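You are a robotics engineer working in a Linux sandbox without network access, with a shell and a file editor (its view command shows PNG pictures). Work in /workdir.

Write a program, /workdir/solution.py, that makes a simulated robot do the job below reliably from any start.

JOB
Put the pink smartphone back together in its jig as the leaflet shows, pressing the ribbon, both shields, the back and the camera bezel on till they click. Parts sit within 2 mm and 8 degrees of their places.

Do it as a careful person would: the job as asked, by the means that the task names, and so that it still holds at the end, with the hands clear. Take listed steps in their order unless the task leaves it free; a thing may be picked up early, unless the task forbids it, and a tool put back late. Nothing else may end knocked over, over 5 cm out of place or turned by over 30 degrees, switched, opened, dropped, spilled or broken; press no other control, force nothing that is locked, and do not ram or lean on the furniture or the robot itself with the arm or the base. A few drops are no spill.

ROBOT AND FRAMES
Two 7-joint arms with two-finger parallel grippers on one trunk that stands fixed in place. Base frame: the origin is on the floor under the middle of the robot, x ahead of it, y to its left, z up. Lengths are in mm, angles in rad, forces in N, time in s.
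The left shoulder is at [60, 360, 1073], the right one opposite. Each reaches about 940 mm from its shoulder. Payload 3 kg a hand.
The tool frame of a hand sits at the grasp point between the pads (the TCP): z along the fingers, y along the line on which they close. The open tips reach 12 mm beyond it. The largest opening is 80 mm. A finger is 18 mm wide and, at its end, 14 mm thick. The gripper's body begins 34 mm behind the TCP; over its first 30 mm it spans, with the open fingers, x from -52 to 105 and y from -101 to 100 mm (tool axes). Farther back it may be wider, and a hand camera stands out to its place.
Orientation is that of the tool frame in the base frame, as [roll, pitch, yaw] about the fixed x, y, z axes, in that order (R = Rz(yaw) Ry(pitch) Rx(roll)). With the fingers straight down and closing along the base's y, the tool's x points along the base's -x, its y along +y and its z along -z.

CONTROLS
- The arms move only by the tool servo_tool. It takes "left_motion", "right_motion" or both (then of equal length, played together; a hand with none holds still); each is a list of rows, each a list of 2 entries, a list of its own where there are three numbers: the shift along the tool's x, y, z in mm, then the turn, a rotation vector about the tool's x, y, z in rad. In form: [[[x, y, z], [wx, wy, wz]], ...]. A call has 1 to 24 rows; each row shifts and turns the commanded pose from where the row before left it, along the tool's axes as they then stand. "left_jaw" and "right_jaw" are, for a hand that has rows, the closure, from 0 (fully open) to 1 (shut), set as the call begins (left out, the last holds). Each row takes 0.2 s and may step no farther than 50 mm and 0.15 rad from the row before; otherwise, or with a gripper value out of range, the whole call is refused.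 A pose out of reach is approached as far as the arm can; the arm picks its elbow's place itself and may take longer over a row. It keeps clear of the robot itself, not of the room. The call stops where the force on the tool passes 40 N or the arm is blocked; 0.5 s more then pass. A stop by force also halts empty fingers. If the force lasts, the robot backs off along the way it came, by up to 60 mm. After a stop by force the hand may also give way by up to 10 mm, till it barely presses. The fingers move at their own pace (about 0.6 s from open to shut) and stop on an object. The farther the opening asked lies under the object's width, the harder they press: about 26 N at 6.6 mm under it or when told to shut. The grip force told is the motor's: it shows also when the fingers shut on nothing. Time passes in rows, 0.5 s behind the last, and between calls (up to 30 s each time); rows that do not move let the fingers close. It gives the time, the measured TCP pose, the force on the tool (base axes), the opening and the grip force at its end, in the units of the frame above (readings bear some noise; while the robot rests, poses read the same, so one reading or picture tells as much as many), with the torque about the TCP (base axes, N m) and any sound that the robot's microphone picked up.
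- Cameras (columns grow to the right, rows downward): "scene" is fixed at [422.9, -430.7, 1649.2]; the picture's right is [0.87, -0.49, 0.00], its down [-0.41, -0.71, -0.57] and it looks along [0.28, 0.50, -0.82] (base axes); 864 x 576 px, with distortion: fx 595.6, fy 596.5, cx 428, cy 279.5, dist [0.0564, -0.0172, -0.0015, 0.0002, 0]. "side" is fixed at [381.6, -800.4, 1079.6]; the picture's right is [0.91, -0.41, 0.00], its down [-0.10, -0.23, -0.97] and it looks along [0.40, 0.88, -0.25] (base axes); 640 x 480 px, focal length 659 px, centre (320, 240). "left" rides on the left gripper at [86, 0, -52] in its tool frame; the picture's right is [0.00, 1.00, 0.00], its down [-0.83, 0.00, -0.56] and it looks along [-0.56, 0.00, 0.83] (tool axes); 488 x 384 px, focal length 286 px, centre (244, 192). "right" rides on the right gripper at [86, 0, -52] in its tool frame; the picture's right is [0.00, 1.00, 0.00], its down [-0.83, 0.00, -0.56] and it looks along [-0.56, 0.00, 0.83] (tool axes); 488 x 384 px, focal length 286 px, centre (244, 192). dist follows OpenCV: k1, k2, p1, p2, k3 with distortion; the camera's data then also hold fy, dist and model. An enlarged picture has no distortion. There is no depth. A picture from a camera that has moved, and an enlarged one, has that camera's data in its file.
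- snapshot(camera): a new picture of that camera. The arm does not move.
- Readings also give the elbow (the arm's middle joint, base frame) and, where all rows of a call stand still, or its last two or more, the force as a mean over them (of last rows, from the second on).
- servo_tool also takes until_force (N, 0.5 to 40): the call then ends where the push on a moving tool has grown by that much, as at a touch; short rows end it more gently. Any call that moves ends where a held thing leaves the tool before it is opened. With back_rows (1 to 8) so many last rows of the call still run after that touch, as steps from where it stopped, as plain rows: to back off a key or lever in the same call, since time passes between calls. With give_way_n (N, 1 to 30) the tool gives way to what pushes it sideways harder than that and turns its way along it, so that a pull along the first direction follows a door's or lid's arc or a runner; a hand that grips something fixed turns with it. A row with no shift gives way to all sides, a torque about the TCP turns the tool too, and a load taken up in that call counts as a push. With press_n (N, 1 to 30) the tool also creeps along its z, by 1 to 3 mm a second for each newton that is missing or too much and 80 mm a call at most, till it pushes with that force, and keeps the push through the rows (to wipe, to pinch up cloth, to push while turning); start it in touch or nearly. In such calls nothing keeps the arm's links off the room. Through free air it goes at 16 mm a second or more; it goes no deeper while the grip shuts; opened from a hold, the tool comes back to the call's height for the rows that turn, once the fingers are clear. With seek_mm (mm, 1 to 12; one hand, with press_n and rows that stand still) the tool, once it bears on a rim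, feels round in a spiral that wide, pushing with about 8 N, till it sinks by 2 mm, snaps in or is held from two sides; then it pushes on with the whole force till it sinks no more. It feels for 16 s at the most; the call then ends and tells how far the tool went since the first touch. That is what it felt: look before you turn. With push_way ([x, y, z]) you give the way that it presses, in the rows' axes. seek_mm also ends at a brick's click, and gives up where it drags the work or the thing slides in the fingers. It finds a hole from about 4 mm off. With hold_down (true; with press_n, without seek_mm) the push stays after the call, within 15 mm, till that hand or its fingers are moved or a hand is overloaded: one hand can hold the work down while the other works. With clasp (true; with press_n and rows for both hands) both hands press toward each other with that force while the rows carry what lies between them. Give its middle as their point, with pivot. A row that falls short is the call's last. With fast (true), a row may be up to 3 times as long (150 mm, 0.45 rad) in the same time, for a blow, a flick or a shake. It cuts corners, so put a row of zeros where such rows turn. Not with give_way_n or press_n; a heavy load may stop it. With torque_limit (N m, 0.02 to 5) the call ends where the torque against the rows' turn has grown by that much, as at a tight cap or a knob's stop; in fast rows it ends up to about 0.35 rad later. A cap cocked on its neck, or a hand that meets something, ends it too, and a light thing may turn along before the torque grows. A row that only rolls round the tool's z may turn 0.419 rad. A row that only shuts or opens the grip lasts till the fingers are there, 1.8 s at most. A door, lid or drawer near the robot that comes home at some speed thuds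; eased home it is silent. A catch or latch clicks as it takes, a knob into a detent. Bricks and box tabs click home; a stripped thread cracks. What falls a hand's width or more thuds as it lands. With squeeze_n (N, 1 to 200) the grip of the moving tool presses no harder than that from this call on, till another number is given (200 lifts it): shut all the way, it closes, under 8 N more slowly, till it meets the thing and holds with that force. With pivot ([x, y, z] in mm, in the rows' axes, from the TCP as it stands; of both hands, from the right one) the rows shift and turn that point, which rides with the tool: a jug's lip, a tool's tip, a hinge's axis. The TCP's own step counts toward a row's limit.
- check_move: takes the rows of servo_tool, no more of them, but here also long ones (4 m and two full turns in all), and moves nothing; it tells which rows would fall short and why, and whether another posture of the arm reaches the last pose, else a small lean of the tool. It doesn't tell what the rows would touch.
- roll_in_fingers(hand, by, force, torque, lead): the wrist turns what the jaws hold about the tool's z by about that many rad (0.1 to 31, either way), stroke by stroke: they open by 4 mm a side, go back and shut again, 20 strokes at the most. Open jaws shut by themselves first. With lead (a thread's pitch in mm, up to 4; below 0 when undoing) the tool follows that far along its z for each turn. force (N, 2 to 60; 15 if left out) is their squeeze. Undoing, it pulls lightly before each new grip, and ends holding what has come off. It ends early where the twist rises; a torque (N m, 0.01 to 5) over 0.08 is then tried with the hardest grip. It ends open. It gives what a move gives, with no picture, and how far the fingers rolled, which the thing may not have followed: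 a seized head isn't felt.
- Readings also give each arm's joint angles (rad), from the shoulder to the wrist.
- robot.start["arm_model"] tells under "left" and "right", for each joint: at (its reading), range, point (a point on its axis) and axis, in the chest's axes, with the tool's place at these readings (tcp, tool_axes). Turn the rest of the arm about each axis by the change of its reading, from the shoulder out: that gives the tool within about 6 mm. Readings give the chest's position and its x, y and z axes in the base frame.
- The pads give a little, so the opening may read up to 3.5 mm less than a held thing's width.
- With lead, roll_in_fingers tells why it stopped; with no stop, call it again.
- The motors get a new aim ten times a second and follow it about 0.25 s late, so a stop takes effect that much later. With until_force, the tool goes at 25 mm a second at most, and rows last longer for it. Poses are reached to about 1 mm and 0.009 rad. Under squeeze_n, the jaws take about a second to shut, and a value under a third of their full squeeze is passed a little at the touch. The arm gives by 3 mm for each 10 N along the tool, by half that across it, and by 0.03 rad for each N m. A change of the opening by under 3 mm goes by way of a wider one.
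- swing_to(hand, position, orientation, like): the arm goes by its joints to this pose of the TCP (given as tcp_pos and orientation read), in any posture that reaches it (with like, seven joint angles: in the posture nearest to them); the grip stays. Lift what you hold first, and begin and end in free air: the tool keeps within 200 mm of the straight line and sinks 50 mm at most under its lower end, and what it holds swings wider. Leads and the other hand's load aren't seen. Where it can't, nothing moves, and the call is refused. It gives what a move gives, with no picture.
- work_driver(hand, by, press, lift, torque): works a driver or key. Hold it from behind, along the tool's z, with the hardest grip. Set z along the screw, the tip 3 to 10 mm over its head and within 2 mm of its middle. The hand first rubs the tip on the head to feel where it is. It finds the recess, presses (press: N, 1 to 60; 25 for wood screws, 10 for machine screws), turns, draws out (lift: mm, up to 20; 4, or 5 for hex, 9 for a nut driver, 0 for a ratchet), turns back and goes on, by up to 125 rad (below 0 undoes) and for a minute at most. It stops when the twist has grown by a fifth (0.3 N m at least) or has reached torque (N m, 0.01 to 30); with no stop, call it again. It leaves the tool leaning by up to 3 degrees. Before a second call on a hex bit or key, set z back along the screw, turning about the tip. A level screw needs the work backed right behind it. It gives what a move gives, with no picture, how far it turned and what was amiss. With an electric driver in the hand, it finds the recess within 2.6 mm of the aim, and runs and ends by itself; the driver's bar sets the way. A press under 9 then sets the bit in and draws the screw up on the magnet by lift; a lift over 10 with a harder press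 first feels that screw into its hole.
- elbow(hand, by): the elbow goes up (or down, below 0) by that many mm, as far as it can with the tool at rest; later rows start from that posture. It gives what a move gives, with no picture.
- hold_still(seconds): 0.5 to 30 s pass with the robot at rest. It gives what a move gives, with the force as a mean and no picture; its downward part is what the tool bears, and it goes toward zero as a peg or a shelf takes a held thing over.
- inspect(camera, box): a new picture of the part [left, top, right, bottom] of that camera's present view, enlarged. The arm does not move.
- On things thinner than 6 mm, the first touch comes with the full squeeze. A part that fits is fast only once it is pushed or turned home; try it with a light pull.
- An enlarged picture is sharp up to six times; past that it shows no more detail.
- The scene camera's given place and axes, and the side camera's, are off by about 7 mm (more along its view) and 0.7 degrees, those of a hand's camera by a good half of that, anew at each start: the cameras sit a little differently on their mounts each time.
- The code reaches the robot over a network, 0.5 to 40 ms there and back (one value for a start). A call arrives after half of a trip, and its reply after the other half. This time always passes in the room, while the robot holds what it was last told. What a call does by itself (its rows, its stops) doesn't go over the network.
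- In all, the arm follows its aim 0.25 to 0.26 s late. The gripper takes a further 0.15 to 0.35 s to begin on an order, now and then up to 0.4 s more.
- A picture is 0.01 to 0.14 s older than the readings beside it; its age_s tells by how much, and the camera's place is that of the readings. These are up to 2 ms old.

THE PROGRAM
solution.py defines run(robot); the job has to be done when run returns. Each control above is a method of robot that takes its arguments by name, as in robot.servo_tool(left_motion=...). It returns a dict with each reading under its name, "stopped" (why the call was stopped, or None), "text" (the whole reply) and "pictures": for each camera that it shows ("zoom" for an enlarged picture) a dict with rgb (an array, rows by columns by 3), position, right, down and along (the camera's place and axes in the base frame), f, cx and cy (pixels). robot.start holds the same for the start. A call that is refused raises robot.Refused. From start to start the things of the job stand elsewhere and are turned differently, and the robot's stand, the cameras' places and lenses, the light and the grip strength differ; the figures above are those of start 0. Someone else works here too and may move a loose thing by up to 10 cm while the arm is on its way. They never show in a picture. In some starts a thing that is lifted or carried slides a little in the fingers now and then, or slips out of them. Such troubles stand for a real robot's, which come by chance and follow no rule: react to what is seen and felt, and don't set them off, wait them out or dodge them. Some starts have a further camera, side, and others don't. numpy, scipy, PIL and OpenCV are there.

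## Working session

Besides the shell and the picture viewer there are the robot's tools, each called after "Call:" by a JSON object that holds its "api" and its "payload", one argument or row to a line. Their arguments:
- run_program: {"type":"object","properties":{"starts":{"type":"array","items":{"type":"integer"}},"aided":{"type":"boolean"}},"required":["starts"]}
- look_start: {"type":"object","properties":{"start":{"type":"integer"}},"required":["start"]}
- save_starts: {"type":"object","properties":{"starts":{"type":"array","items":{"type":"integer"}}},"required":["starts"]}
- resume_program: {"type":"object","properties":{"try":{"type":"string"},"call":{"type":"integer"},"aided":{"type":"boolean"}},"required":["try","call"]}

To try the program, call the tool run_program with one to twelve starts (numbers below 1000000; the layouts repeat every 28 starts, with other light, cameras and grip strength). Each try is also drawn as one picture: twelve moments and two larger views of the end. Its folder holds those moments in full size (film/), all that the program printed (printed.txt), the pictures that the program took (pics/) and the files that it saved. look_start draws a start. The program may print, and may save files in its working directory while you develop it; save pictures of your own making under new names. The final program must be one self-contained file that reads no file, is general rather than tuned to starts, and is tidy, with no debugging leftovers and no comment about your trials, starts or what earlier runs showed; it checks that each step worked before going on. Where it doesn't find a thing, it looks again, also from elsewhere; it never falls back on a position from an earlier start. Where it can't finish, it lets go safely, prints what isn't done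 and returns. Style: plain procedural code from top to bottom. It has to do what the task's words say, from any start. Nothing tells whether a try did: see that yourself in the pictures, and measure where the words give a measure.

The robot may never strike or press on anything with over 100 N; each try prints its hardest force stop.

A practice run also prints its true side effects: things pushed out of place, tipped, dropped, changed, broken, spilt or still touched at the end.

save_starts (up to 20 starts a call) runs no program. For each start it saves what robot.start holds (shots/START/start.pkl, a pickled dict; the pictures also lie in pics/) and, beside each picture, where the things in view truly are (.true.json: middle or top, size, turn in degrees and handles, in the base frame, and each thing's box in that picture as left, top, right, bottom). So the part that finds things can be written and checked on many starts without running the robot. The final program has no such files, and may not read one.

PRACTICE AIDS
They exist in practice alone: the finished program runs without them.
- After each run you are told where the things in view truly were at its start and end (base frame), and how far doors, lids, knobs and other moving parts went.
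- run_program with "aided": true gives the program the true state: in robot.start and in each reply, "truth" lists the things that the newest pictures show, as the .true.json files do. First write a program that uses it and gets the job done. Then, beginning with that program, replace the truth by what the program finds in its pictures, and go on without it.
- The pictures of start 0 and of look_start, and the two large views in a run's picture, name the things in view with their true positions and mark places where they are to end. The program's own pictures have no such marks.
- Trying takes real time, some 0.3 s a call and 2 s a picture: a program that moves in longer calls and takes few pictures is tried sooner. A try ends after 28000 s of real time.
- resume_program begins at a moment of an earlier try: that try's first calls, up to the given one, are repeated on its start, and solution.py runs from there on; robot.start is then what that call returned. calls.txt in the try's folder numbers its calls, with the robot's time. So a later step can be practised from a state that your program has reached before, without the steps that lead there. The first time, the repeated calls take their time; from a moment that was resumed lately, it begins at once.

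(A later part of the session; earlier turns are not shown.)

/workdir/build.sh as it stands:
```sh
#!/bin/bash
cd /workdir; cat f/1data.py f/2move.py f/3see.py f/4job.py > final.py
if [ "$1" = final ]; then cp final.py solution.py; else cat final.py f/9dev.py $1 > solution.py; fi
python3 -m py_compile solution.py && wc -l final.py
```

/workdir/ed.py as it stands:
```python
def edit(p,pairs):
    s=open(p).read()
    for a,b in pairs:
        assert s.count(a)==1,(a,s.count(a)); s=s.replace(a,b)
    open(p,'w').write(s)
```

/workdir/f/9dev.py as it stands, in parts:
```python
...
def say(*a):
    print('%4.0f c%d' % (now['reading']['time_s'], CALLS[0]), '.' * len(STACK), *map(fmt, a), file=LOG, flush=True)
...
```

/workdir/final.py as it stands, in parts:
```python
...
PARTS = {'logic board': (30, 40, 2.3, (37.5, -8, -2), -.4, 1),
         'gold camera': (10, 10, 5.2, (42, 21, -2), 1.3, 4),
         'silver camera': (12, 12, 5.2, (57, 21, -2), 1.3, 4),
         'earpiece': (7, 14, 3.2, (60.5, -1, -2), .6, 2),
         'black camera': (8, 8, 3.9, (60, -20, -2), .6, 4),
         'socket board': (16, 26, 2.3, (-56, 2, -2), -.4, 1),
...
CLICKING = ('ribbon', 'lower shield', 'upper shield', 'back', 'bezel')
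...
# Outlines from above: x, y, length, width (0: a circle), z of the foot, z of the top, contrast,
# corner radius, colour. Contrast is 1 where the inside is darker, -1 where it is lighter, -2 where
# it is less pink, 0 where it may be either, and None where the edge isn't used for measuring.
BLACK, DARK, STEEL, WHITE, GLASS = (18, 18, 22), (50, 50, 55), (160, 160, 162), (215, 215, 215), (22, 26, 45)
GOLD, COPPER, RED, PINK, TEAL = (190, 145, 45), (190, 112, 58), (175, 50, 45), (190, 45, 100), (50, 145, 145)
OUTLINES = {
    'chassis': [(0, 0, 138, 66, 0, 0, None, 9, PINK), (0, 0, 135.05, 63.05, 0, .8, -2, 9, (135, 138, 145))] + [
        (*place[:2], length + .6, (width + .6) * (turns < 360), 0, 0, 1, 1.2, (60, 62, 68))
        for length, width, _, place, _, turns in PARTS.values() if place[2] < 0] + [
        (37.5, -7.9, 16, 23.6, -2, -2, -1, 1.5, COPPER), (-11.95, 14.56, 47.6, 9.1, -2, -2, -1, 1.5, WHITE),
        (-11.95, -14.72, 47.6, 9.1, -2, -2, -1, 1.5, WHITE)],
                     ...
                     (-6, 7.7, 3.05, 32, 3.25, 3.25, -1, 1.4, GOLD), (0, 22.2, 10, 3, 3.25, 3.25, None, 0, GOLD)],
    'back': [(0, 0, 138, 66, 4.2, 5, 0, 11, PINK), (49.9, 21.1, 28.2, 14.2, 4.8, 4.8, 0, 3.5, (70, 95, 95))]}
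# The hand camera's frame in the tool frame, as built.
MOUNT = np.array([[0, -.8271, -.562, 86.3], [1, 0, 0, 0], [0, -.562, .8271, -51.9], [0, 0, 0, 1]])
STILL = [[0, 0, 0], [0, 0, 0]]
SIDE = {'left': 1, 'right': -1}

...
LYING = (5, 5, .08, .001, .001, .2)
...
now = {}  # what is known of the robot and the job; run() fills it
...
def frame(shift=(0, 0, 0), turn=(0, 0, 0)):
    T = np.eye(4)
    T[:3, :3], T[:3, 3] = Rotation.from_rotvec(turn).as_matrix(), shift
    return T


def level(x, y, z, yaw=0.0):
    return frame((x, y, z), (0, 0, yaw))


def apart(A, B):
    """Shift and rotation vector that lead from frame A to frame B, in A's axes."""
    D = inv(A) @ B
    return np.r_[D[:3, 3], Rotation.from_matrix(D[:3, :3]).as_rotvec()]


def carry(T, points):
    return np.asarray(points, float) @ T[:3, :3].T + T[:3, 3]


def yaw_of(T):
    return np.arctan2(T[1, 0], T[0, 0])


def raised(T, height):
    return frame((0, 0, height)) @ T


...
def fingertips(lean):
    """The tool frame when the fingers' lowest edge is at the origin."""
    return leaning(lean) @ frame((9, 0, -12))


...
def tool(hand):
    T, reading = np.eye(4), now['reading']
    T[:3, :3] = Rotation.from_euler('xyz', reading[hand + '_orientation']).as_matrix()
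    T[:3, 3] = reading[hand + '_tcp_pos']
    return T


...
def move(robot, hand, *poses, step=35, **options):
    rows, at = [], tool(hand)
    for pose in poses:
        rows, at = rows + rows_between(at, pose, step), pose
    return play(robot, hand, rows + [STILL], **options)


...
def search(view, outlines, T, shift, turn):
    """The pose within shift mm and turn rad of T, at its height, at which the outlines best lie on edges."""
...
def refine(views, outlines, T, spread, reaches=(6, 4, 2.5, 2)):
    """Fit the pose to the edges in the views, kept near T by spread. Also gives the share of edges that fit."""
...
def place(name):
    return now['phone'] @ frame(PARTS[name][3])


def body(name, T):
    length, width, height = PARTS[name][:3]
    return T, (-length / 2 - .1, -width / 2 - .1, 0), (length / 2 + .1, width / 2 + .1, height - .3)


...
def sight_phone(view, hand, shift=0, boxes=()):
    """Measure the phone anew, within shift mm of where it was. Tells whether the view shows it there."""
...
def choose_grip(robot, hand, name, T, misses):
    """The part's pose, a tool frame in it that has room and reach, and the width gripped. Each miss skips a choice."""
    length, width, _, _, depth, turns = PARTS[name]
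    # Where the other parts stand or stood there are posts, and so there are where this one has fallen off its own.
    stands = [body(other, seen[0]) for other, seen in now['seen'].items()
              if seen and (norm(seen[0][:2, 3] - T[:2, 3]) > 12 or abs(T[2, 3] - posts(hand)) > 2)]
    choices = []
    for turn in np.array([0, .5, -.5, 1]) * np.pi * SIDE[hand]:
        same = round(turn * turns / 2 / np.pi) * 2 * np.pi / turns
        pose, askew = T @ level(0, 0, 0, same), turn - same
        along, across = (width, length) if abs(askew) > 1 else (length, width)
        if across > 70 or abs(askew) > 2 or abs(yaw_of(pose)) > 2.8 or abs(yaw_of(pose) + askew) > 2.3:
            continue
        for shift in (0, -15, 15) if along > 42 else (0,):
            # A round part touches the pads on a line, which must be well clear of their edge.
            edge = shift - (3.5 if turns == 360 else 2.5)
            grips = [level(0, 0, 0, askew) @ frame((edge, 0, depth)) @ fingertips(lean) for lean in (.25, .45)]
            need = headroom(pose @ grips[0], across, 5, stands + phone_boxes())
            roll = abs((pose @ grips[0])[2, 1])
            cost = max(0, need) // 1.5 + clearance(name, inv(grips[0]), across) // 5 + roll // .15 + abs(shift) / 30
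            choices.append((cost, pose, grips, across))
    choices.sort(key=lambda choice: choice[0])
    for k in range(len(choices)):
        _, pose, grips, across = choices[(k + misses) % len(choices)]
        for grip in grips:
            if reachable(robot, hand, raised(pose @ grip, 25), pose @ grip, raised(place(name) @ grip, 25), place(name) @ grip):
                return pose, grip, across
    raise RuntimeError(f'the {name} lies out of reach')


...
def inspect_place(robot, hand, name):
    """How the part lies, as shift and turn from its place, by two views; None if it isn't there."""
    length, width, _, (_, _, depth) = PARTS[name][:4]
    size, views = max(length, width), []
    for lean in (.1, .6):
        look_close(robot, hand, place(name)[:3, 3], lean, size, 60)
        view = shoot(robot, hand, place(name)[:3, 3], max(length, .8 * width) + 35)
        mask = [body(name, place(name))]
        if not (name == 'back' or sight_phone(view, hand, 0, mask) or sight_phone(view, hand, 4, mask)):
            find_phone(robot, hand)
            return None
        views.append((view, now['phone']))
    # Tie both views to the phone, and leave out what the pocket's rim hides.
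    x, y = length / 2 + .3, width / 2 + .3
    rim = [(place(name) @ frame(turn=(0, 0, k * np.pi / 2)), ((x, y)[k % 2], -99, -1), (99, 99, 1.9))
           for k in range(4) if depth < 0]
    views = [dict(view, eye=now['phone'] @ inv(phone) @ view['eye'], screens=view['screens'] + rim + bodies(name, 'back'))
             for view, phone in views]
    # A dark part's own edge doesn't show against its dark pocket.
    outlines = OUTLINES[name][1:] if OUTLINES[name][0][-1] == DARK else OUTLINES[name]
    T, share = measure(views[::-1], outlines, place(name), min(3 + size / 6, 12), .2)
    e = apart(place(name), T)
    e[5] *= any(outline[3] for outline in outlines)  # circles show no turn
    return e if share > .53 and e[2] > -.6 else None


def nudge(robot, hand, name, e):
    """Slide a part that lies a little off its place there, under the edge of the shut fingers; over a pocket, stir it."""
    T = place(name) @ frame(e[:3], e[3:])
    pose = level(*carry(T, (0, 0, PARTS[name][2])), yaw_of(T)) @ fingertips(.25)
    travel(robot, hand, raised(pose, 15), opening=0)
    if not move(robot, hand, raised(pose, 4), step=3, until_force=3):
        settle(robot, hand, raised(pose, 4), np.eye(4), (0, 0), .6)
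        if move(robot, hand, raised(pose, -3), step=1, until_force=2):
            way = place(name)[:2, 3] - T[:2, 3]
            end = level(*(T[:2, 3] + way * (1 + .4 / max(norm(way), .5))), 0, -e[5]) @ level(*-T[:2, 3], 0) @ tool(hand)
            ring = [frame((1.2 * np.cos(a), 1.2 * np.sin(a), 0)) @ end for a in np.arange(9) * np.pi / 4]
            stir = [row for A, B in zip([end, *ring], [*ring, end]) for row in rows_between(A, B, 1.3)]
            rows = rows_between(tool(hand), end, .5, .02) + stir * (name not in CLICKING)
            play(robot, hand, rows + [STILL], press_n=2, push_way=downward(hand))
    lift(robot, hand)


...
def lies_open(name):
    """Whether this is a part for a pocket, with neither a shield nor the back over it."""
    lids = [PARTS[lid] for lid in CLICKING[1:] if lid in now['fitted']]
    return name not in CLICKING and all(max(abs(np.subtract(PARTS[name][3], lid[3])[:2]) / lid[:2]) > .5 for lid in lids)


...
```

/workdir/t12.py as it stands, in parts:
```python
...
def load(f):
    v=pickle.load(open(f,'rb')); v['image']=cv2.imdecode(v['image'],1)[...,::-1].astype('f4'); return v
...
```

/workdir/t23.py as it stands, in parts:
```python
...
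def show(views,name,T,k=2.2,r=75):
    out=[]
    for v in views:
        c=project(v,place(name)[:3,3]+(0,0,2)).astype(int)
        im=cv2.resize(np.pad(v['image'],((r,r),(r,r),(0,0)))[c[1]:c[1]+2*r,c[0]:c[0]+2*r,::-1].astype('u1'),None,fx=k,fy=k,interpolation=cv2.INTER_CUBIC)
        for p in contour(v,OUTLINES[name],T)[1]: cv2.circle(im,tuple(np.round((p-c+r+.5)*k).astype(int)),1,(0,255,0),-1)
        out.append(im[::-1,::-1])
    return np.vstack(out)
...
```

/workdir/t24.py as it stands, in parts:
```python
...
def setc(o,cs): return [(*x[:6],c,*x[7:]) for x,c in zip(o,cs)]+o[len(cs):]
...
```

```bash
cd /workdir && cat t12.py t23.py t24.py t28.py; cat f/9dev.py; cat lg.sh stats.py
```

```text
import sys,glob,pickle,re,numpy as np,cv2
from final import *
np.set_printoptions(precision=2,suppress=True,linewidth=200)
def load(f):
    v=pickle.load(open(f,'rb')); v['image']=cv2.imdecode(v['image'],1)[...,::-1].astype('f4'); return v
OFF={'logic board':(62,52),'socket board':(62,-12),'loudspeaker':(62,-66),'silver camera':(0,58),'gold camera':(0,0),'black camera':(0,-58),'earpiece':(-56,58),'coin motor':(-56,0),'bezel':(-56,-58)}
def cases():
    for d in sorted(glob.glob('runs/036*')+glob.glob('runs/044*')+glob.glob('runs/046*')+glob.glob('runs/047*')+glob.glob('runs/048*')):
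        t=open(d+'/log.txt').read()
        m=re.search(r'== logic board.*?examine \(<(\S+) (\S+) (\S+) y(\S+?)[ >]',t,re.S); x,y,z,a=map(float,m.groups())
        B=level(x,y,z,np.radians(a))@level(-62,-52,0)
        vs=[load(f) for f in sorted(glob.glob(d+'/n*__survey.pkl'))[:4]]
        yield d,vs,{n:B@level(*o,0) for n,o in OFF.items()}
if __name__=='__main__':
    ims=[]
    for d,vs,P in cases():
        for v in vs:
            p=project(v,P['black camera'][:3,3]+(0,0,3)).astype(int)
            if 20<p[0]<468 and 20<p[1]<364:
                im=cv2.resize(v['image'][p[1]-20:p[1]+20,p[0]-20:p[0]+20,::-1].astype('u1'),None,fx=4,fy=4,interpolation=cv2.INTER_CUBIC); cv2.putText(im,d[5:].replace('_start',' '),(2,12),0,.4,(0,0,255)); ims.append(im); break
        else: print('unseen',d)
    while len(ims)%8: ims.append(0*ims[0])
    cv2.imwrite('v/a.png',np.vstack([np.hstack(ims[i:i+8]) for i in range(0,len(ims),8)]))
from t12 import *
import time
names=list(PARTS)
def tied(fs,name):
    vs=[load(f) for f in fs]
    now.update(phone=vs[-1]['state']['phone'],fitted=[n for n in vs[-1]['state']['fitted']])
    length, width, _, (_, _, depth) = PARTS[name][:4]
    views=[(v,v['fits']['chassis'][2]) for v in vs]; now['phone']=views[-1][1]
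    x, y = length / 2 + .3, width / 2 + .3
    rim = [(place(name) @ frame(turn=(0, 0, k * np.pi / 2)), ((x, y)[k % 2], -99, -1), (99, 99, 1.9)) for k in range(4) if depth < 0]
    return [dict(view, eye=now['phone'] @ inv(phone) @ view['eye'], screens=view['screens'] + rim + bodies(name, 'back')) for view, phone in views][::-1]
def show(views,name,T,k=2.2,r=75):
    out=[]
    for v in views:
        c=project(v,place(name)[:3,3]+(0,0,2)).astype(int)
        im=cv2.resize(np.pad(v['image'],((r,r),(r,r),(0,0)))[c[1]:c[1]+2*r,c[0]:c[0]+2*r,::-1].astype('u1'),None,fx=k,fy=k,interpolation=cv2.INTER_CUBIC)
        for p in contour(v,OUTLINES[name],T)[1]: cv2.circle(im,tuple(np.round((p-c+r+.5)*k).astype(int)),1,(0,255,0),-1)
        out.append(im[::-1,::-1])
    return np.vstack(out)
def fm(name,r): e=apart(place(name),r[0]); return '[%5.2f %5.2f %5.2f|%4.0f %4.0f %4.0f] %.2f'%(*e[:3],*np.degrees(e[3:]),r[1])
def leaned(views,name,outlines):
    """Poses with one edge on the rim."""
    length,width=PARTS[name][:2]; fits=[]
    for a,side in ((0,length),(1,width),(2,length),(3,width)):
        for over in (.6,2):
            tilt=np.arcsin(2/(side-over)); R=level(0,0,0,a*np.pi/2)
            G=place(name)@R@frame((over+.3,0,side/2*np.sin(tilt)),(0,-tilt,0))@inv(R)
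            fits.append(measure(views,outlines,G,2,.15))
    return fits
if __name__=='__main__':
    name='earpiece'; ims=[]
    for n in (50,52,54,56,58):
        views=tied([glob.glob(f'runs/066_start102/n{m:03d}*pkl')[0] for m in (n,n+1)],name); t=time.time()
        a=measure(views,OUTLINES[name],place(name),5.3,.2); t1=time.time()
        b=max(leaned(views,name,OUTLINES[name]),key=lambda f:f[1])
        print(n,fm(name,a),fm(name,b),'%.2f %.2f'%(t1-t,time.time()-t1)); ims.append(show(views,name,b[0],2,70))
    cv2.imwrite('v/a.png',np.hstack(ims))
from t23 import *
def setc(o,cs): return [(*x[:6],c,*x[7:]) for x,c in zip(o,cs)]+o[len(cs):]
NEW={'earpiece':(2,-2),'gold camera':(2,),'socket board':(-2,),'coin motor':(0,-2),'loudspeaker':(1,2),'logic board':(-2,)}
def pairs(name,runs=('048','049','054','066')):
    for r in runs:
        for d in sorted(glob.glob(f'runs/{r}_*')):
            fs=sorted(glob.glob(f'{d}/n*_{name.replace(" ","")[:6]}_inspect.pkl'))
            if len(fs)>=2: yield d,fs[:2]
if __name__=='__main__':
  for name,cs in NEW.items():
    R={0:[],1:[]}
    for d,fs in pairs(name):
        try: views=tied(fs,name)
        except KeyError: continue
        for k,o in enumerate((OUTLINES[name],setc(OUTLINES[name],cs))):
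            o=o[1:] if o[0][-1]==DARK else o
            T,s=measure(views,o,place(name),min(3+max(PARTS[name][:2])/6,12),.2); e=apart(place(name),T)
            R[k].append([s,*e[:3],*np.degrees(e[3:])])
    for k in R:
        A=np.array(R[k]); print('%-13s'%name,k,len(A),'share',np.percentile(A[:,0],[0,10,50]),'med',np.median(A[:,1:6],0),'p85',np.percentile(abs(A[:,1:6]-np.median(A[:,1:6],0)),85,0))
  name='earpiece'; o=setc(OUTLINES[name],NEW[name])
  for n in (50,52,54,56,58):
        views=tied([glob.glob(f'runs/066_start102/n{m:03d}*pkl')[0] for m in (n,n+1)],name)
        print(n,fm(name,measure(views,o,place(name),5.3,.2)),fm(name,max(leaned(views,name,o),key=lambda f:f[1])))
from t24 import *
import collections, final
R=collections.defaultdict(list)
full={n.replace(' ','')[:6]:n for n in PARTS}
def box(name,T,w,up):
    l,wd,h=PARTS[name][:3]; return T,(-l/2-w,-wd/2-w,0),(l/2+w,wd/2+w,h+up)
for d in sorted(glob.glob('runs/054*')+glob.glob('runs/066*')):
  for tag in ('coinmo','batter','ribbon','lowers','uppers','back'):
    k=collections.Counter(); name=full[tag]
    for f in sorted(glob.glob(f'{d}/n*_{tag}_*.pkl'))[:9]:
        kind=f.split('_')[-1][:-4]
        if kind not in('inspect','deliver'): continue
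        v=load(f); k[kind]+=1; fitted=v['state']['fitted']
        if 'chassis' not in v['fits'] or k[kind]>2 or name in fitted: continue
        scr,eye,T,s=v['fits']['chassis']; v['eye']=eye
        T=v['state']['phone']; now['phone']=T; T=level(*T[:2,3],v['state']['deck'][v['state']['hand']],yaw_of(T)); row=[]
        for w,rib in ((.1,1),(.1,0),(.5,0)):
            own=[box(name,place(name),.6,2)] if kind=='inspect' else [scr[4]]
            v['screens']=scr[:4]+own+[box(n,place(n),w,-.3) for n in fitted]
            o=phone_outlines([n for n in fitted if n in CLICKING[1-rib:]]); a=refine([v],o,T,STEADY,(4,3,2,2)); p,px,nr,c=contour(v,o,a[0])
            row+=[a[1],len(p),(abs(nr[:,1])>.7).sum()]
        R[tag,kind,k[kind]].append(row)
for k,r in sorted(R.items()):
    A=np.array(r); print('%-7s %-8s %d n%d'%(*k,len(r)),*['| %s %3d %2d'%(np.percentile(A[:,i],[0,10,50]),*np.median(A[:,i+1:i+3],0)) for i in (0,3,6)])


# ================================================================ development logging
import pickle, time, traceback
np.set_printoptions(precision=2, suppress=True, linewidth=220)
LOG = open('log.txt', 'w'); VIEWS = []; STACK = []; EVENTS = []
def fmt(x):
    if isinstance(x, np.ndarray) and x.shape == (4, 4):
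        tilt = np.degrees(np.arccos(min(1, abs(x[2, 2]))))
        return '<%.1f %.1f %.1f y%.1f%s>' % (*x[:3, 3], np.degrees(yaw_of(x)), ' t%.1f' % tilt if tilt > .5 else '')
    if isinstance(x, np.ndarray) and x.shape == (6,): return '[%.2f %.2f %.2f | %.1f %.1f %.1f]' % (*x[:3], *np.degrees(x[3:]))
    if isinstance(x, (tuple, list)): return '(' + ' '.join(map(fmt, x)) + ')'
    if isinstance(x, (float, np.floating)): return '%.2f' % x
    return str(x)
def say(*a):
    print('%4.0f c%d' % (now['reading']['time_s'], CALLS[0]), '.' * len(STACK), *map(fmt, a), file=LOG, flush=True)
CALLS = [0]; FINDS = {}
def flush(keep):
    while len(VIEWS) > keep:
        v = VIEWS.pop(0); raw = np.clip(v['image'][..., ::-1], 0, 255).astype('u1').copy(); im = raw.copy(); txt = ''
        for k, (nm, (vv, o, T, share)) in enumerate(v['fits'].items()):
            for p in contour(vv, o, T)[1]: cv2.circle(im, tuple(np.round(p * 16).astype(int)), 10, (0, 0, 255) if nm == 'chassis' else (0, 255, 0), -1, cv2.LINE_AA, 4)
            txt += ' %.2f' % share
        im = im[::-1, ::-1].copy(); cv2.putText(im, txt, (380, 378), 0, .5, (0, 255, 255), 1)
        cv2.imwrite(v['tag'] + '.jpg', im, [1, 85])
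        pickle.dump((dict(v, image=cv2.imencode('.png', raw)[1], fits={n: (f[0]['screens'], f[0]['eye'], f[2], f[3]) for n, f in v['fits'].items()})), open(v['tag'] + '.pkl', 'wb'))
NV = [0]; PART = ['']
_shoot = shoot
def shoot(*a):
    v = _shoot(*a); v['fits'] = {}; v['tag'] = 'n%03d_%s_%s' % (NV[0], PART[0].replace(' ', '')[:6], STACK[-1][:7] if STACK else ''); NV[0] += 1
    v['state'] = {k: (list(now[k]) if isinstance(now[k], list) else now[k]) for k in ('phone', 'fitted', 'deck', 'hand')}
    flush(2); VIEWS.append(v); return v
def oname(o): return ([n for n in OUTLINES if OUTLINES[n] is o or OUTLINES[n][1:] == o] + ['chassis'])[0]
def mark(views, o, r):
    for v in views: v['fits'][oname(o)] = (v, o, *r)
_refine = refine
def refine(views, o, *a):
    r = _refine(views, o, *a); mark(views, o, r); LAST[0] = r; return r
LAST = [None]
_measure = measure
def measure(views, o, *a):
    r = _measure(views, o, *a); mark(views, o, r); say('measure', views[0]['tag'][:4], r); return r
HEARD = ['']
_note = note
def note(reply):
    HEARD[0] += str(reply.get('heard') or ''); return _note(reply)
_play = play
def play(robot, hand, rows, opening=None, **options):
    h = len(HEARD[0]); r = _play(robot, hand, rows, opening, **options); rd = now['reading']; now['heard'] = HEARD[0]
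    q = rd[hand + '_joint angles']
    if abs(q[4]) > 2: say('WRIST', q, tool(hand))
    if r or len(now['heard']) > h:
        say('!', now['heard'][h:], (r or '')[:90], tool(hand), 'w', rd[hand + '_grip_width'], 'F', rd[hand + '_wrist_force'], options.get('press_n', ''))
        if now['heard'][h:] not in ('', 'snap') or 'left the tool' in (r or '') or 'block' in (r or ''): EVENTS.append('%s:%s' % (PART[0][:6], now['heard'][h:] or r[:25]))
    return r
def logged(fn, after=None):
    def g(*a, **k):
        if fn.__name__ == 'fit': PART[0] = a[2]; say('==', a[2])
        if fn.__name__ in ('nudge', 'put_down') or fn.__name__ == 'find' and FINDS.setdefault(PART[0], []).append(0) is None and len(FINDS[PART[0]]) > 1: EVENTS.append('%s:%s' % (PART[0][:6], fn.__name__))
        c = CALLS[0]; before = now['phone']; STACK.append(fn.__name__)
        try: r = fn(*a, **k)
        finally: STACK.pop()
        t = after(r, a, c, before) if after else (r,)
        if t is not None: say(fn.__name__, *t)
        return r
    globals()[fn.__name__] = g
for fn in (fit, nudge, press, deliver, put_down, inspect_place): logged(fn)
logged(seat, lambda r, a, c, b: (a[2], r))
logged(review, lambda r, a, c, b: (EVENTS.append('review'),))
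logged(find, lambda r, a, c, b: None)
logged(park, lambda r, a, c, b: (a[1], EVENTS.append('unwind')) if len(STACK) else None)
logged(survey, lambda r, a, c, b: a[2:4])
logged(sightings, lambda r, a, c, b: (a[2], *r))
logged(examine, lambda r, a, c, b: (r and (r[0], r[2], LAST[0][1]),))
logged(recognise, lambda r, a, c, b: (a[0]['tag'][:4], r, mark([a[0]], OUTLINES[a[2]], r) if r[0] is not None else ''))
logged(grasp, lambda r, a, c, b: (r is not None and apart(inv(a[4]), r), 'w', now['reading'][a[1] + '_grip_width'], now['reading'][a[1] + '_grasp_force'], LAST[0][1]))
logged(settle, lambda r, a, c, b: (CALLS[0] - c, apart(a[2], tool(a[1]) @ a[3]), r or ''))
logged(sight_held, lambda r, a, c, b: (a[0]['tag'][:4], '' if r is a[2] else ('SLID', apart(a[2], r)), 'at', apart(place(a[1]), a[0]['tool'] @ r), LAST[0][1]))
logged(sight_phone, lambda r, a, c, b: (a[0]['tag'][:4], apart(b, now['phone']), LAST[0][1]))
for fn in (spot_phone, find_phone, pull_jig, push_jig_back): logged(fn, lambda r, a, c, b: (now['hand'], now['phone'], now['pulled']))
logged(calibrate, lambda r, a, c, b: (a[1], apart(MOUNT, now['camera'][a[1]]), now['phone']))
logged(travel, lambda r, a, c, b: r and (r, a[2], tool(a[1]), now['reading'][a[1] + '_joint angles']))
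logged(reachable, lambda r, a, c, b: None if r else (a[3], a[5]))
_ls = least_squares
def least_squares(*a, **k):
    r = _ls(*a, **k); say('lsq', len(r.fun), np.sqrt(np.mean(r.fun ** 2))); return r
class Counting:
    def __init__(s, r): s.r = r
    def __getattr__(s, n):
        x = getattr(s.r, n)
        if n in ('start', 'Refused'): return x
        def g(**k):
            CALLS[0] += 1; r = x(**k)
            if n in ('check_move', 'inspect') and r.get('heard'): say('HEARD IN', n, r['heard']); EVENTS.append('heard in ' + n)
            if n == 'check_move' and 'every row is in reach' not in r['text']: say('CM', r['text'][:330].replace('\n', ' '), now['reading'][now['hand'] + '_joint angles'])
            return r
        return g
_run = run
def run(robot):
    try: _run(Counting(robot))
    except Exception: traceback.print_exc(file=LOG); print(traceback.format_exc()[-600:])
    flush(0); LOG.flush(); print('calls', CALLS[0], 'pics', NV[0], ' '.join(EVENTS)[:400])
#!/bin/bash
# usage: lg.sh RUN 'part' N  -> short log from that part on
grep -A${4:-400} "== $2" runs/$1/log.txt | grep -v -e sight_phone -e ' measure ' -e 'settle' -e 'as much as was asked' -e sightings | head -${3:-30} | cut -c1-150
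import re, glob, sys, numpy as np, collections
np.set_printoptions(precision=2, suppress=True, linewidth=200)
num = lambda s: [float(x) for x in re.findall(r'-?\d+\.\d+', s)]
R = collections.defaultdict(list); press = collections.defaultdict(list)
for pat in sys.argv[1:]:
  for f in sorted(glob.glob(f'runs/{pat}*/log.txt')):
    part = None; rec = None; n = 0
    for l in open(f):
        if ' == ' in l: part = l.split('== ')[1].strip(); n = 0
        elif ' grasp [' in l: rec = dict(run=f[5:-8], F=num(l.split(' w ')[1])[1], g=num(l.split('grasp')[1])[:6]); n += 1
        elif 'sight_held' in l and rec: rec['at'] = num(l.split(' at ')[1])[:6]
        elif ' measure ' in l: share = num(l)[-1]
        elif 'inspect_place [' in l and rec and 'at' in rec:
            rec['e'] = num(l.split('inspect_place')[1]); rec['share'] = share
            if n == 1: R[part].append(rec)
            rec = None
        elif '! snap' in l: press[part].append(l.split(')')[-1].strip() + ('p' if 'pop' in l else ''))
for p, rs in R.items():
    E = np.array([r['e'] for r in rs]); A = np.array([r['at'] for r in rs]); F = np.array([r['F'] for r in rs]); S = np.array([r['share'] for r in rs])
    print('%-13s n%d rel z %.1f(%.1f..%.1f) F>15:%d share %.2f/%.2f  med' % (p, len(rs), np.median(A[:, 2]), A[:, 2].min(), A[:, 2].max(), (F > 15).sum(), S.min(), np.median(S)), np.median(E, 0), 'mad', 1.5 * np.median(abs(E - np.median(E, 0)), 0), ' '.join(press[p]))
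    for r in rs:
        e = np.array(r['e'])
        if (e[2] > .45 and not press[p]) or np.hypot(*e[:2]) > .7 or abs(e[5]) > (1.5 if press[p] else 4): print('     ', r['run'], 'F', r['F'], 'at', np.array(r['at'])[[0, 1, 2, 5]], '->', e, r['share'])
```

```bash
cd /workdir && cat > t29.py <<'E'
from t24 import *
import collections
name='earpiece'; R=collections.defaultdict(list)
o0=OUTLINES[name]; o1=setc(o0,(0,-2))
for d in sorted(glob.glob('runs/054*')+glob.glob('runs/066*')):
    for f in sorted(glob.glob(f'{d}/n*_earpie_*.pkl')):
        kind=f.split('_')[-1][:-4]; v=load(f)
        if kind in('inspect','survey') or name not in v['fits']: continue
        scr,eye,T,s=v['fits'][name]
        if T is None: continue
        v['screens'],v['eye']=scr,eye
        a=refine([v],o0,T,LYING); b=refine([v],o1,T,LYING)
        R[kind].append([a[1],b[1],norm(apart(a[0],b[0])[:2])])
for k,r in R.items(): print(k,len(r),np.percentile(r,[0,10,50,90],0).T.tolist().__repr__()[:0],np.percentile(r,[0,10,50,90],0).T.round(2).tolist())
E
python3 t29.py
```

```text
examine 72  [[0.41, 0.52, 0.92, 1.0], [0.28, 0.39, 1.0, 1.0], [0.0, 0.0, 0.01, 0.12]]
grasp 24  [[0.61, 0.72, 0.89, 1.0], [0.64, 0.68, 0.79, 0.98], [0.01, 0.01, 0.04, 0.1]]
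deliver 68  [[0.81, 0.89, 1.0, 1.0], [0.53, 0.64, 0.88, 1.0], [0.0, 0.03, 0.07, 0.12]]
```

```bash
cd /workdir && cat > t30.py <<'E'
import glob,re
for f in sorted(glob.glob('runs/04[89]*/log.txt')+glob.glob('runs/054*/log.txt')+glob.glob('runs/066*/log.txt')):
    L=open(f).read().split('\n'); part=''
    for a,b in zip(L,L[1:]):
        if ' == ' in a: part=a.split('== ')[1]
        m,n=(re.search(r'sight_phone (n\d+) (\[.*\]) (\S+)',x) for x in (a,b))
        if m and n and m[1]==n[1]: print(f[5:-8],part,m[1],m[3],'->',n[2],n[3])
E
python3 t30.py | cut -c1-120 | head -50
```

```text
049_start61 silver camera n044 0.50 -> [-1.25 -0.08 -0.00 | 0.0 0.0 0.1] 1.00
049_start61 socket board n071 0.38 -> [-1.14 -0.33 0.14 | -0.0 0.1 0.0] 1.00
049_start70 silver camera n046 0.55 -> [0.02 0.58 -0.01 | 0.0 -0.0 0.2] 0.95
049_start72 bezel n139 0.50 -> [0.33 -1.08 -0.01 | -0.0 0.0 0.6] 1.00
054_start85 gold camera n037 0.46 -> [-0.02 0.73 0.00 | -0.0 -0.0 0.2] 1.00
054_start88 lower shield n114 0.47 -> [1.35 -0.24 -0.01 | 0.0 -0.0 -0.3] 0.70
054_start88 lower shield n115 0.32 -> [-1.31 0.38 -0.00 | 0.0 -0.0 0.3] 0.70
066_start100 earpiece n054 0.55 -> [-0.08 -0.62 0.02 | -0.0 -0.0 -0.1] 1.00
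066_start100 lower shield n153 0.53 -> [0.00 0.00 0.00 | -0.0 -0.0 -0.0] 0.60
066_start100 lower shield n155 0.41 -> [0.00 0.00 0.00 | 0.0 -0.0 -0.0] 0.55
066_start100 lower shield n163 0.48 -> [4.52 -0.36 -0.00 | 0.0 -0.0 -0.3] 0.67
066_start100 lower shield n164 0.32 -> [0.00 0.00 0.00 | -0.0 -0.0 0.0] 0.43
066_start100 lower shield n168 0.52 -> [4.71 -0.50 0.04 | -0.0 0.0 -0.4] 0.65
066_start100 lower shield n169 0.43 -> [0.00 0.00 0.00 | 0.0 0.0 -0.0] 0.53
066_start103 lower shield n191 0.36 -> [0.00 0.00 0.00 | -0.0 0.0 0.0] 0.53
066_start103 lower shield n193 0.38 -> [0.00 0.00 0.00 | -0.0 0.0 -0.0] 0.50
066_start103 lower shield n201 0.40 -> [4.54 0.23 0.01 | -0.0 0.0 0.4] 0.60
066_start103 lower shield n202 0.36 -> [0.00 0.00 -0.00 | -0.0 0.0 -0.0] 0.50
066_start103 lower shield n206 0.40 -> [0.00 0.00 0.00 | 0.0 0.0 -0.0] 0.48
066_start103 lower shield n215 0.42 -> [0.00 0.00 0.00 | 0.0 -0.0 0.0] 0.55
066_start103 lower shield n217 0.44 -> [5.13 0.07 0.02 | -0.0 0.0 0.2] 0.56
066_start103 lower shield n218 0.35 -> [0.00 0.00 0.00 | -0.0 0.0 -0.0] 0.43
066_start103 lower shield n229 0.35 -> [0.00 0.00 0.00 | 0.0 -0.0 0.0] 0.53
066_start103 lower shield n231 0.35 -> [2.69 0.41 0.03 | -0.0 0.0 0.3] 0.55
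066_start103 lower shield n232 0.35 -> [0.00 -0.00 0.00 | 0.0 -0.0 0.0] 0.52
066_start103 lower shield n244 0.45 -> [4.17 0.08 -0.02 | -0.0 -0.0 0.3] 0.57
066_start103 lower shield n245 0.31 -> [0.00 -0.00 0.00 | 0.0 -0.0 -0.0] 0.49
066_start103 lower shield n249 0.35 -> [0.00 0.00 0.00 | 0.0 0.0 -0.0] 0.46
066_start103 lower shield n258 0.52 -> [0.00 0.00 -0.00 | 0.0 0.0 -0.0] 0.53
066_start107 lower shield n154 0.55 -> [0.00 -0.00 0.00 | 0.0 0.0 -0.0] 0.64
066_start107 lower shield n156 0.40 -> [0.00 0.00 0.00 | -0.0 -0.0 0.0] 0.52
066_start107 lower shield n165 0.43 -> [4.09 -0.12 -0.01 | 0.0 -0.0 -0.1] 0.57
066_start107 lower shield n166 0.44 -> [2.26 -0.01 -0.01 | -0.0 -0.0 -0.1] 0.56
066_start107 lower shield n180 0.49 -> [0.00 0.00 0.00 | -0.0 -0.0 -0.0] 0.51
066_start107 lower shield n182 0.42 -> [0.00 0.00 0.00 | -0.0 0.0 -0.0] 0.53
066_start107 lower shield n190 0.43 -> [0.00 0.00 0.00 | -0.0 -0.0 -0.0] 0.46
066_start107 lower shield n192 0.43 -> [0.00 0.00 0.00 | -0.0 0.0 0.0] 0.44
066_start107 lower shield n200 0.44 -> [-0.00 0.00 0.00 | -0.0 -0.0 0.0] 0.53
066_start107 lower shield n202 0.43 -> [4.51 -0.36 0.02 | 0.0 0.0 -0.3] 0.56
066_start107 lower shield n203 0.45 -> [-4.50 0.10 0.01 | 0.0 0.0 0.1] 0.60
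066_start92 lower shield n150 0.53 -> [4.52 -0.01 0.00 | -0.0 0.0 -0.1] 0.77
066_start92 lower shield n151 0.45 -> [2.39 0.01 -0.00 | -0.0 -0.0 -0.1] 0.56
066_start92 lower shield n163 0.51 -> [0.40 -0.01 -0.00 | -0.0 -0.0 -0.2] 0.66
066_start92 lower shield n165 0.53 -> [1.51 -0.25 -0.01 | 0.0 -0.0 -0.1] 1.00
066_start92 lower shield n167 0.49 -> [0.00 0.00 0.00 | 0.0 0.0 -0.0] 0.49
```

```bash
cd /workdir && mkdir -p bak/f_066 && cp f/[1-49]*.py bak/f_066/ && cat > e1.py <<'E'
from ed import edit
edit('f/1data.py',[("""# corner radius, colour. Contrast is 1 where the inside is darker, -1 where it is lighter, -2 where
# it is less pink, 0 where it may be either, and None where the edge isn't used for measuring.
""","""# corner radius, colour. Contrast is 1 where the inside is darker, -1 where it is lighter, 2 and -2 where
# it is more and less red, 0 where it may be anything, and None where the edge isn't used for measuring.
"""),
("""(49.9, 21.1, 28.2, 14.2, 4.8, 4.8, 0, 3.5, (70, 95, 95))]}
""","""(49.9, 21.1, 28.2, 14.2, 4.8, 4.8, 0, 3.5, (70, 95, 95))]}
# The contrasts of a part's first outlines against its grey pocket, where a dark part's own edge doesn't show.
IN_POCKET = {'logic board': [-2], 'socket board': [-2], 'gold camera': [2], 'earpiece': [2, -2],
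             'black camera': [None], 'loudspeaker': [None]}
""")])
edit('f/4job.py',[("""def body(name, T):
    length, width, height = PARTS[name][:3]
    return T, (-length / 2 - .1, -width / 2 - .1, 0), (length / 2 + .1, width / 2 + .1, height - .3)
""","""def body(name, T, around=.1, above=-.3):
    length, width, height = PARTS[name][:3]
    return T, (-length / 2 - around, -width / 2 - around, 0), (length / 2 + around, width / 2 + around, height + above)
"""),
("""        mask = [body(name, place(name))]
        if not (name == 'back' or sight_phone(view, hand, 0, mask) or sight_phone(view, hand, 4, mask)):""",
"""        mask = [body(name, place(name), .6, 2)]
        if not (name == 'back' or sight_phone(view, hand, 0, mask) or sight_phone(view, hand, 2, mask)):"""),
("""    # A dark part's own edge doesn't show against its dark pocket.
    outlines = OUTLINES[name][1:] if OUTLINES[name][0][-1] == DARK else OUTLINES[name]
""","""    contrasts = dict(enumerate(IN_POCKET.get(name, ())))
    outlines = [(*outline[:6], contrasts.get(i, outline[6]), *outline[7:]) for i, outline in enumerate(OUTLINES[name])]
"""),
("e[5] *= any(outline[3] for outline in outlines)","e[5] *= any(outline[3] for outline in outlines if outline[6] is not None)"),
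("for lean in (.25, .45)]\n            need","for lean in (.25, .45, .12)]\n            need"),
('''    """Whether this is a part for a pocket, with neither a shield nor the back over it."""
    lids = [PARTS[lid] for lid in CLICKING[1:] if lid in now['fitted']]
    return name not in CLICKING and all(max(abs(np.subtract(PARTS[name][3], lid[3])[:2]) / lid[:2]) > .5 for lid in lids)
''','''    """Whether this is a part for a pocket, with nothing fitted over it."""
    part, lids = PARTS[name], [PARTS[lid] for lid in CLICKING if lid in now['fitted']]
    return name not in CLICKING and all(max(abs(np.subtract(part[3], lid[3])[:2]) / np.add(part[:2], lid[:2])) > .5 for lid in lids)
'''),
("""    pose = level(*carry(T, (0, 0, PARTS[name][2])), yaw_of(T)) @ fingertips(.25)
""","""    # Where the near edge stands high, touch the part there, or the fingers' undersides would roll it over.
    pose = level(*carry(T, (-np.clip(10 * e[4], 0, 2), 0, PARTS[name][2])), yaw_of(T)) @ fingertips(.25)
""")])
edit('f/9dev.py',[("OUTLINES[n][1:] == o]","STACK[-1:] == ['inspect_place'] and [x[:6] for x in OUTLINES[n]] == [x[:6] for x in o]]")])
E
python3 e1.py; ./build.sh; ./lg.sh 066_start102 earpiece 40; python3 - <<'E'
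from final import *
np.set_printoptions(precision=2,suppress=True)
print(fingertips(.25)); print(carry(fingertips(.25),[(-9,0,12),(9,0,12)]))
print(carry(frame(turn=(0,.2,0)),[(-3,0,0),(3,0,0)]))
E
```

```text
1054 final.py
 231 c150  == earpiece
 237 c152 ... recognise n043 (<678.8 242.1 753.4 y16.8> 0.98) None
 237 c153 .... CM left hand would fall short: row 3, 4 (row 3: the arm is stretched; short by 11.0 mm and 0.017 rad; no clear posture reaches the last
 237 c153 ... reachable <677.9 245.3 767.8 y106.7 t14.3> <750.2 -18.3 771.6 y90.2 t14.3>
 237 c154 .... CM left hand would fall short: row 3, 4 (row 3: the arm is stretched; short by 53.0 mm and 0.052 rad; no clear posture reaches the last
 237 c154 ... reachable <678.7 242.5 768.7 y106.7 t25.8> <750.2 -21.2 772.4 y90.2 t25.8>
 237 c155 .... CM left hand would fall short: row 3, 4 (row 3: joint 2, 7 at its end (1 is at the shoulder); short by 136.0 mm and 0.157 rad; another 
 237 c155 ... reachable <679.8 239.0 767.8 y-73.2 t14.3> <750.2 -24.8 771.6 y-89.8 t14.3>
 237 c156 .... CM left hand would fall short: row 2, 3, 4 (row 2: joint 2, 7 at its end (1 is at the shoulder); short by 9.0 mm and 0.017 rad; another
 237 c156 ... reachable <679.0 241.8 768.7 y-73.2 t25.8> <750.2 -21.9 772.4 y-89.8 t25.8>
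 239 c159 .. examine (<678.4 242.0 753.1 y17.0> 14 1.00)
 247 c164 . grasp [0.05 0.12 -0.89 | 0.0 -0.1 0.0] w 13.50 7.20 1.00
 252 c168 .. sight_held n047  at [0.58 0.58 7.98 | 0.0 0.2 -0.0] 1.00
 256 c173 .. sight_held n048  at [0.27 0.21 4.61 | 0.0 0.2 -0.0] 0.98
 270 c187 .. sight_held n049  at [0.18 -0.13 4.81 | 0.0 0.2 -0.0] 0.98
 273 c189 . deliver True
 277 c193 .. inspect_place [0.52 -0.21 0.95 | 0.0 1.1 3.6]
 291 c198 .. nudge None
 295 c202 .. inspect_place [-1.16 -0.46 1.48 | -7.3 -0.7 0.8]
 310 c208 .. nudge None
 314 c212 .. inspect_place [0.10 -0.30 1.70 | -0.1 10.9 0.0]
 326 c217 .. nudge None
 330 c221 .. inspect_place [0.26 -0.30 1.87 | -0.2 8.6 0.1]
 345 c226 .. nudge None
 349 c230 .. inspect_place [-2.97 -0.37 0.69 | -0.5 16.2 0.2]
 349 c230 . seat earpiece False
 354 c232 ... recognise n060 (<749.1 -21.0 758.6 y0.3> 0.78) None
 354 c233 .... CM left hand would fall short: row 1, 2, 3, 4 (row 1: the arm is stretched; short by 4.0 mm and 0.105 rad; no clear posture reaches the
 354 c233 ... reachable <749.1 -17.7 773.0 y90.2 t14.2> <750.6 -17.5 771.6 y90.2 t14.3>
 354 c234 .... CM left hand would fall short: row 1, 2, 3, 4 (row 1: the arm is stretched; short by 8.0 mm and 0.314 rad; no clear posture reaches the
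 354 c234 ... reachable <749.2 -20.6 773.9 y90.2 t25.7> <750.6 -20.3 772.5 y90.2 t25.8>
 354 c235 .... CM left hand would fall short: row 1, 2, 3, 4 (row 1: joint 2, 7 at its end (1 is at the shoulder); short by 4.0 mm and 0.175 rad; anot
 354 c235 ... reachable <749.2 -24.2 773.0 y-89.7 t14.4> <750.6 -24.0 771.6 y-89.8 t14.3>
 354 c236 .... CM left hand would fall short: row 1, 2, 3, 4 (row 1: joint 2, 7 at its end (1 is at the shoulder); short by 5.0 mm and 0.192 rad; anot
 354 c236 ... reachable <749.2 -21.3 773.9 y-89.7 t25.9> <750.6 -21.1 772.5 y-89.8 t25.8>
 356 c239 .. examine (<749.1 -21.1 758.2 y0.5> 14 0.59)
 361 c241 . grasp False w 23.40 0.10 0.59
 364 c245 .. inspect_place [-3.19 -0.46 -0.16 | -1.4 8.9 0.4]
 379 c250 .. nudge None
 383 c254 .. inspect_place [-3.46 -0.52 -0.42 | -2.9 13.2 -0.2]
[[ 0.97  0.    0.25  5.75]
 [ 0.   -1.    0.    0.  ]
 [ 0.25  0.   -0.97 13.85]
 [ 0.    0.    0.    1.  ]]
[[ 0.    0.    0.  ]
 [17.44  0.    4.45]]
[[-2.94  0.    0.6 ]
 [ 2.94  0.   -0.6 ]]
```

```bash
cd /workdir && python3 - <<'E'
from ed import edit
edit('f/4job.py',[("    # Where the near edge stands high, touch the part there, or the fingers' undersides would roll it over.\n","    # The fingers' ends rise away from the robot; a near edge that stands high is touched where it is high.\n")])
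E
cat > f/xg.py <<'E'

RNG = None; SPOILT = set()
_let_go = let_go
def let_go(robot, hand, opening):
    global RNG
    if RNG is None: RNG = np.random.default_rng(int(abs(now['phone'][1, 3]) * 1000))
    if STACK[-1:] == ['deliver'] and PART[0] not in SPOILT:
        SPOILT.add(PART[0]); a = RNG.uniform(0, 6.28); r = RNG.uniform(.7, 1.4); t = RNG.uniform(-.06, .06) * 10 / max(PARTS[PART[0]][:2])
        P = place(PART[0]); move(robot, hand, raised(P @ level(r * np.cos(a), r * np.sin(a), 0, t) @ inv(P) @ tool(hand), .3), step=2)
        say('SPOIL', r * np.cos(a), r * np.sin(a), np.degrees(t))
    _let_go(robot, hand, opening)
_fit = fit
class Done(Exception): pass
def fit(robot, hand, name, guesses):
    if name == 'ribbon': raise Done()
    return _fit(robot, hand, name, guesses)
E
./build.sh f/xg.py
```

```text
1054 final.py
```

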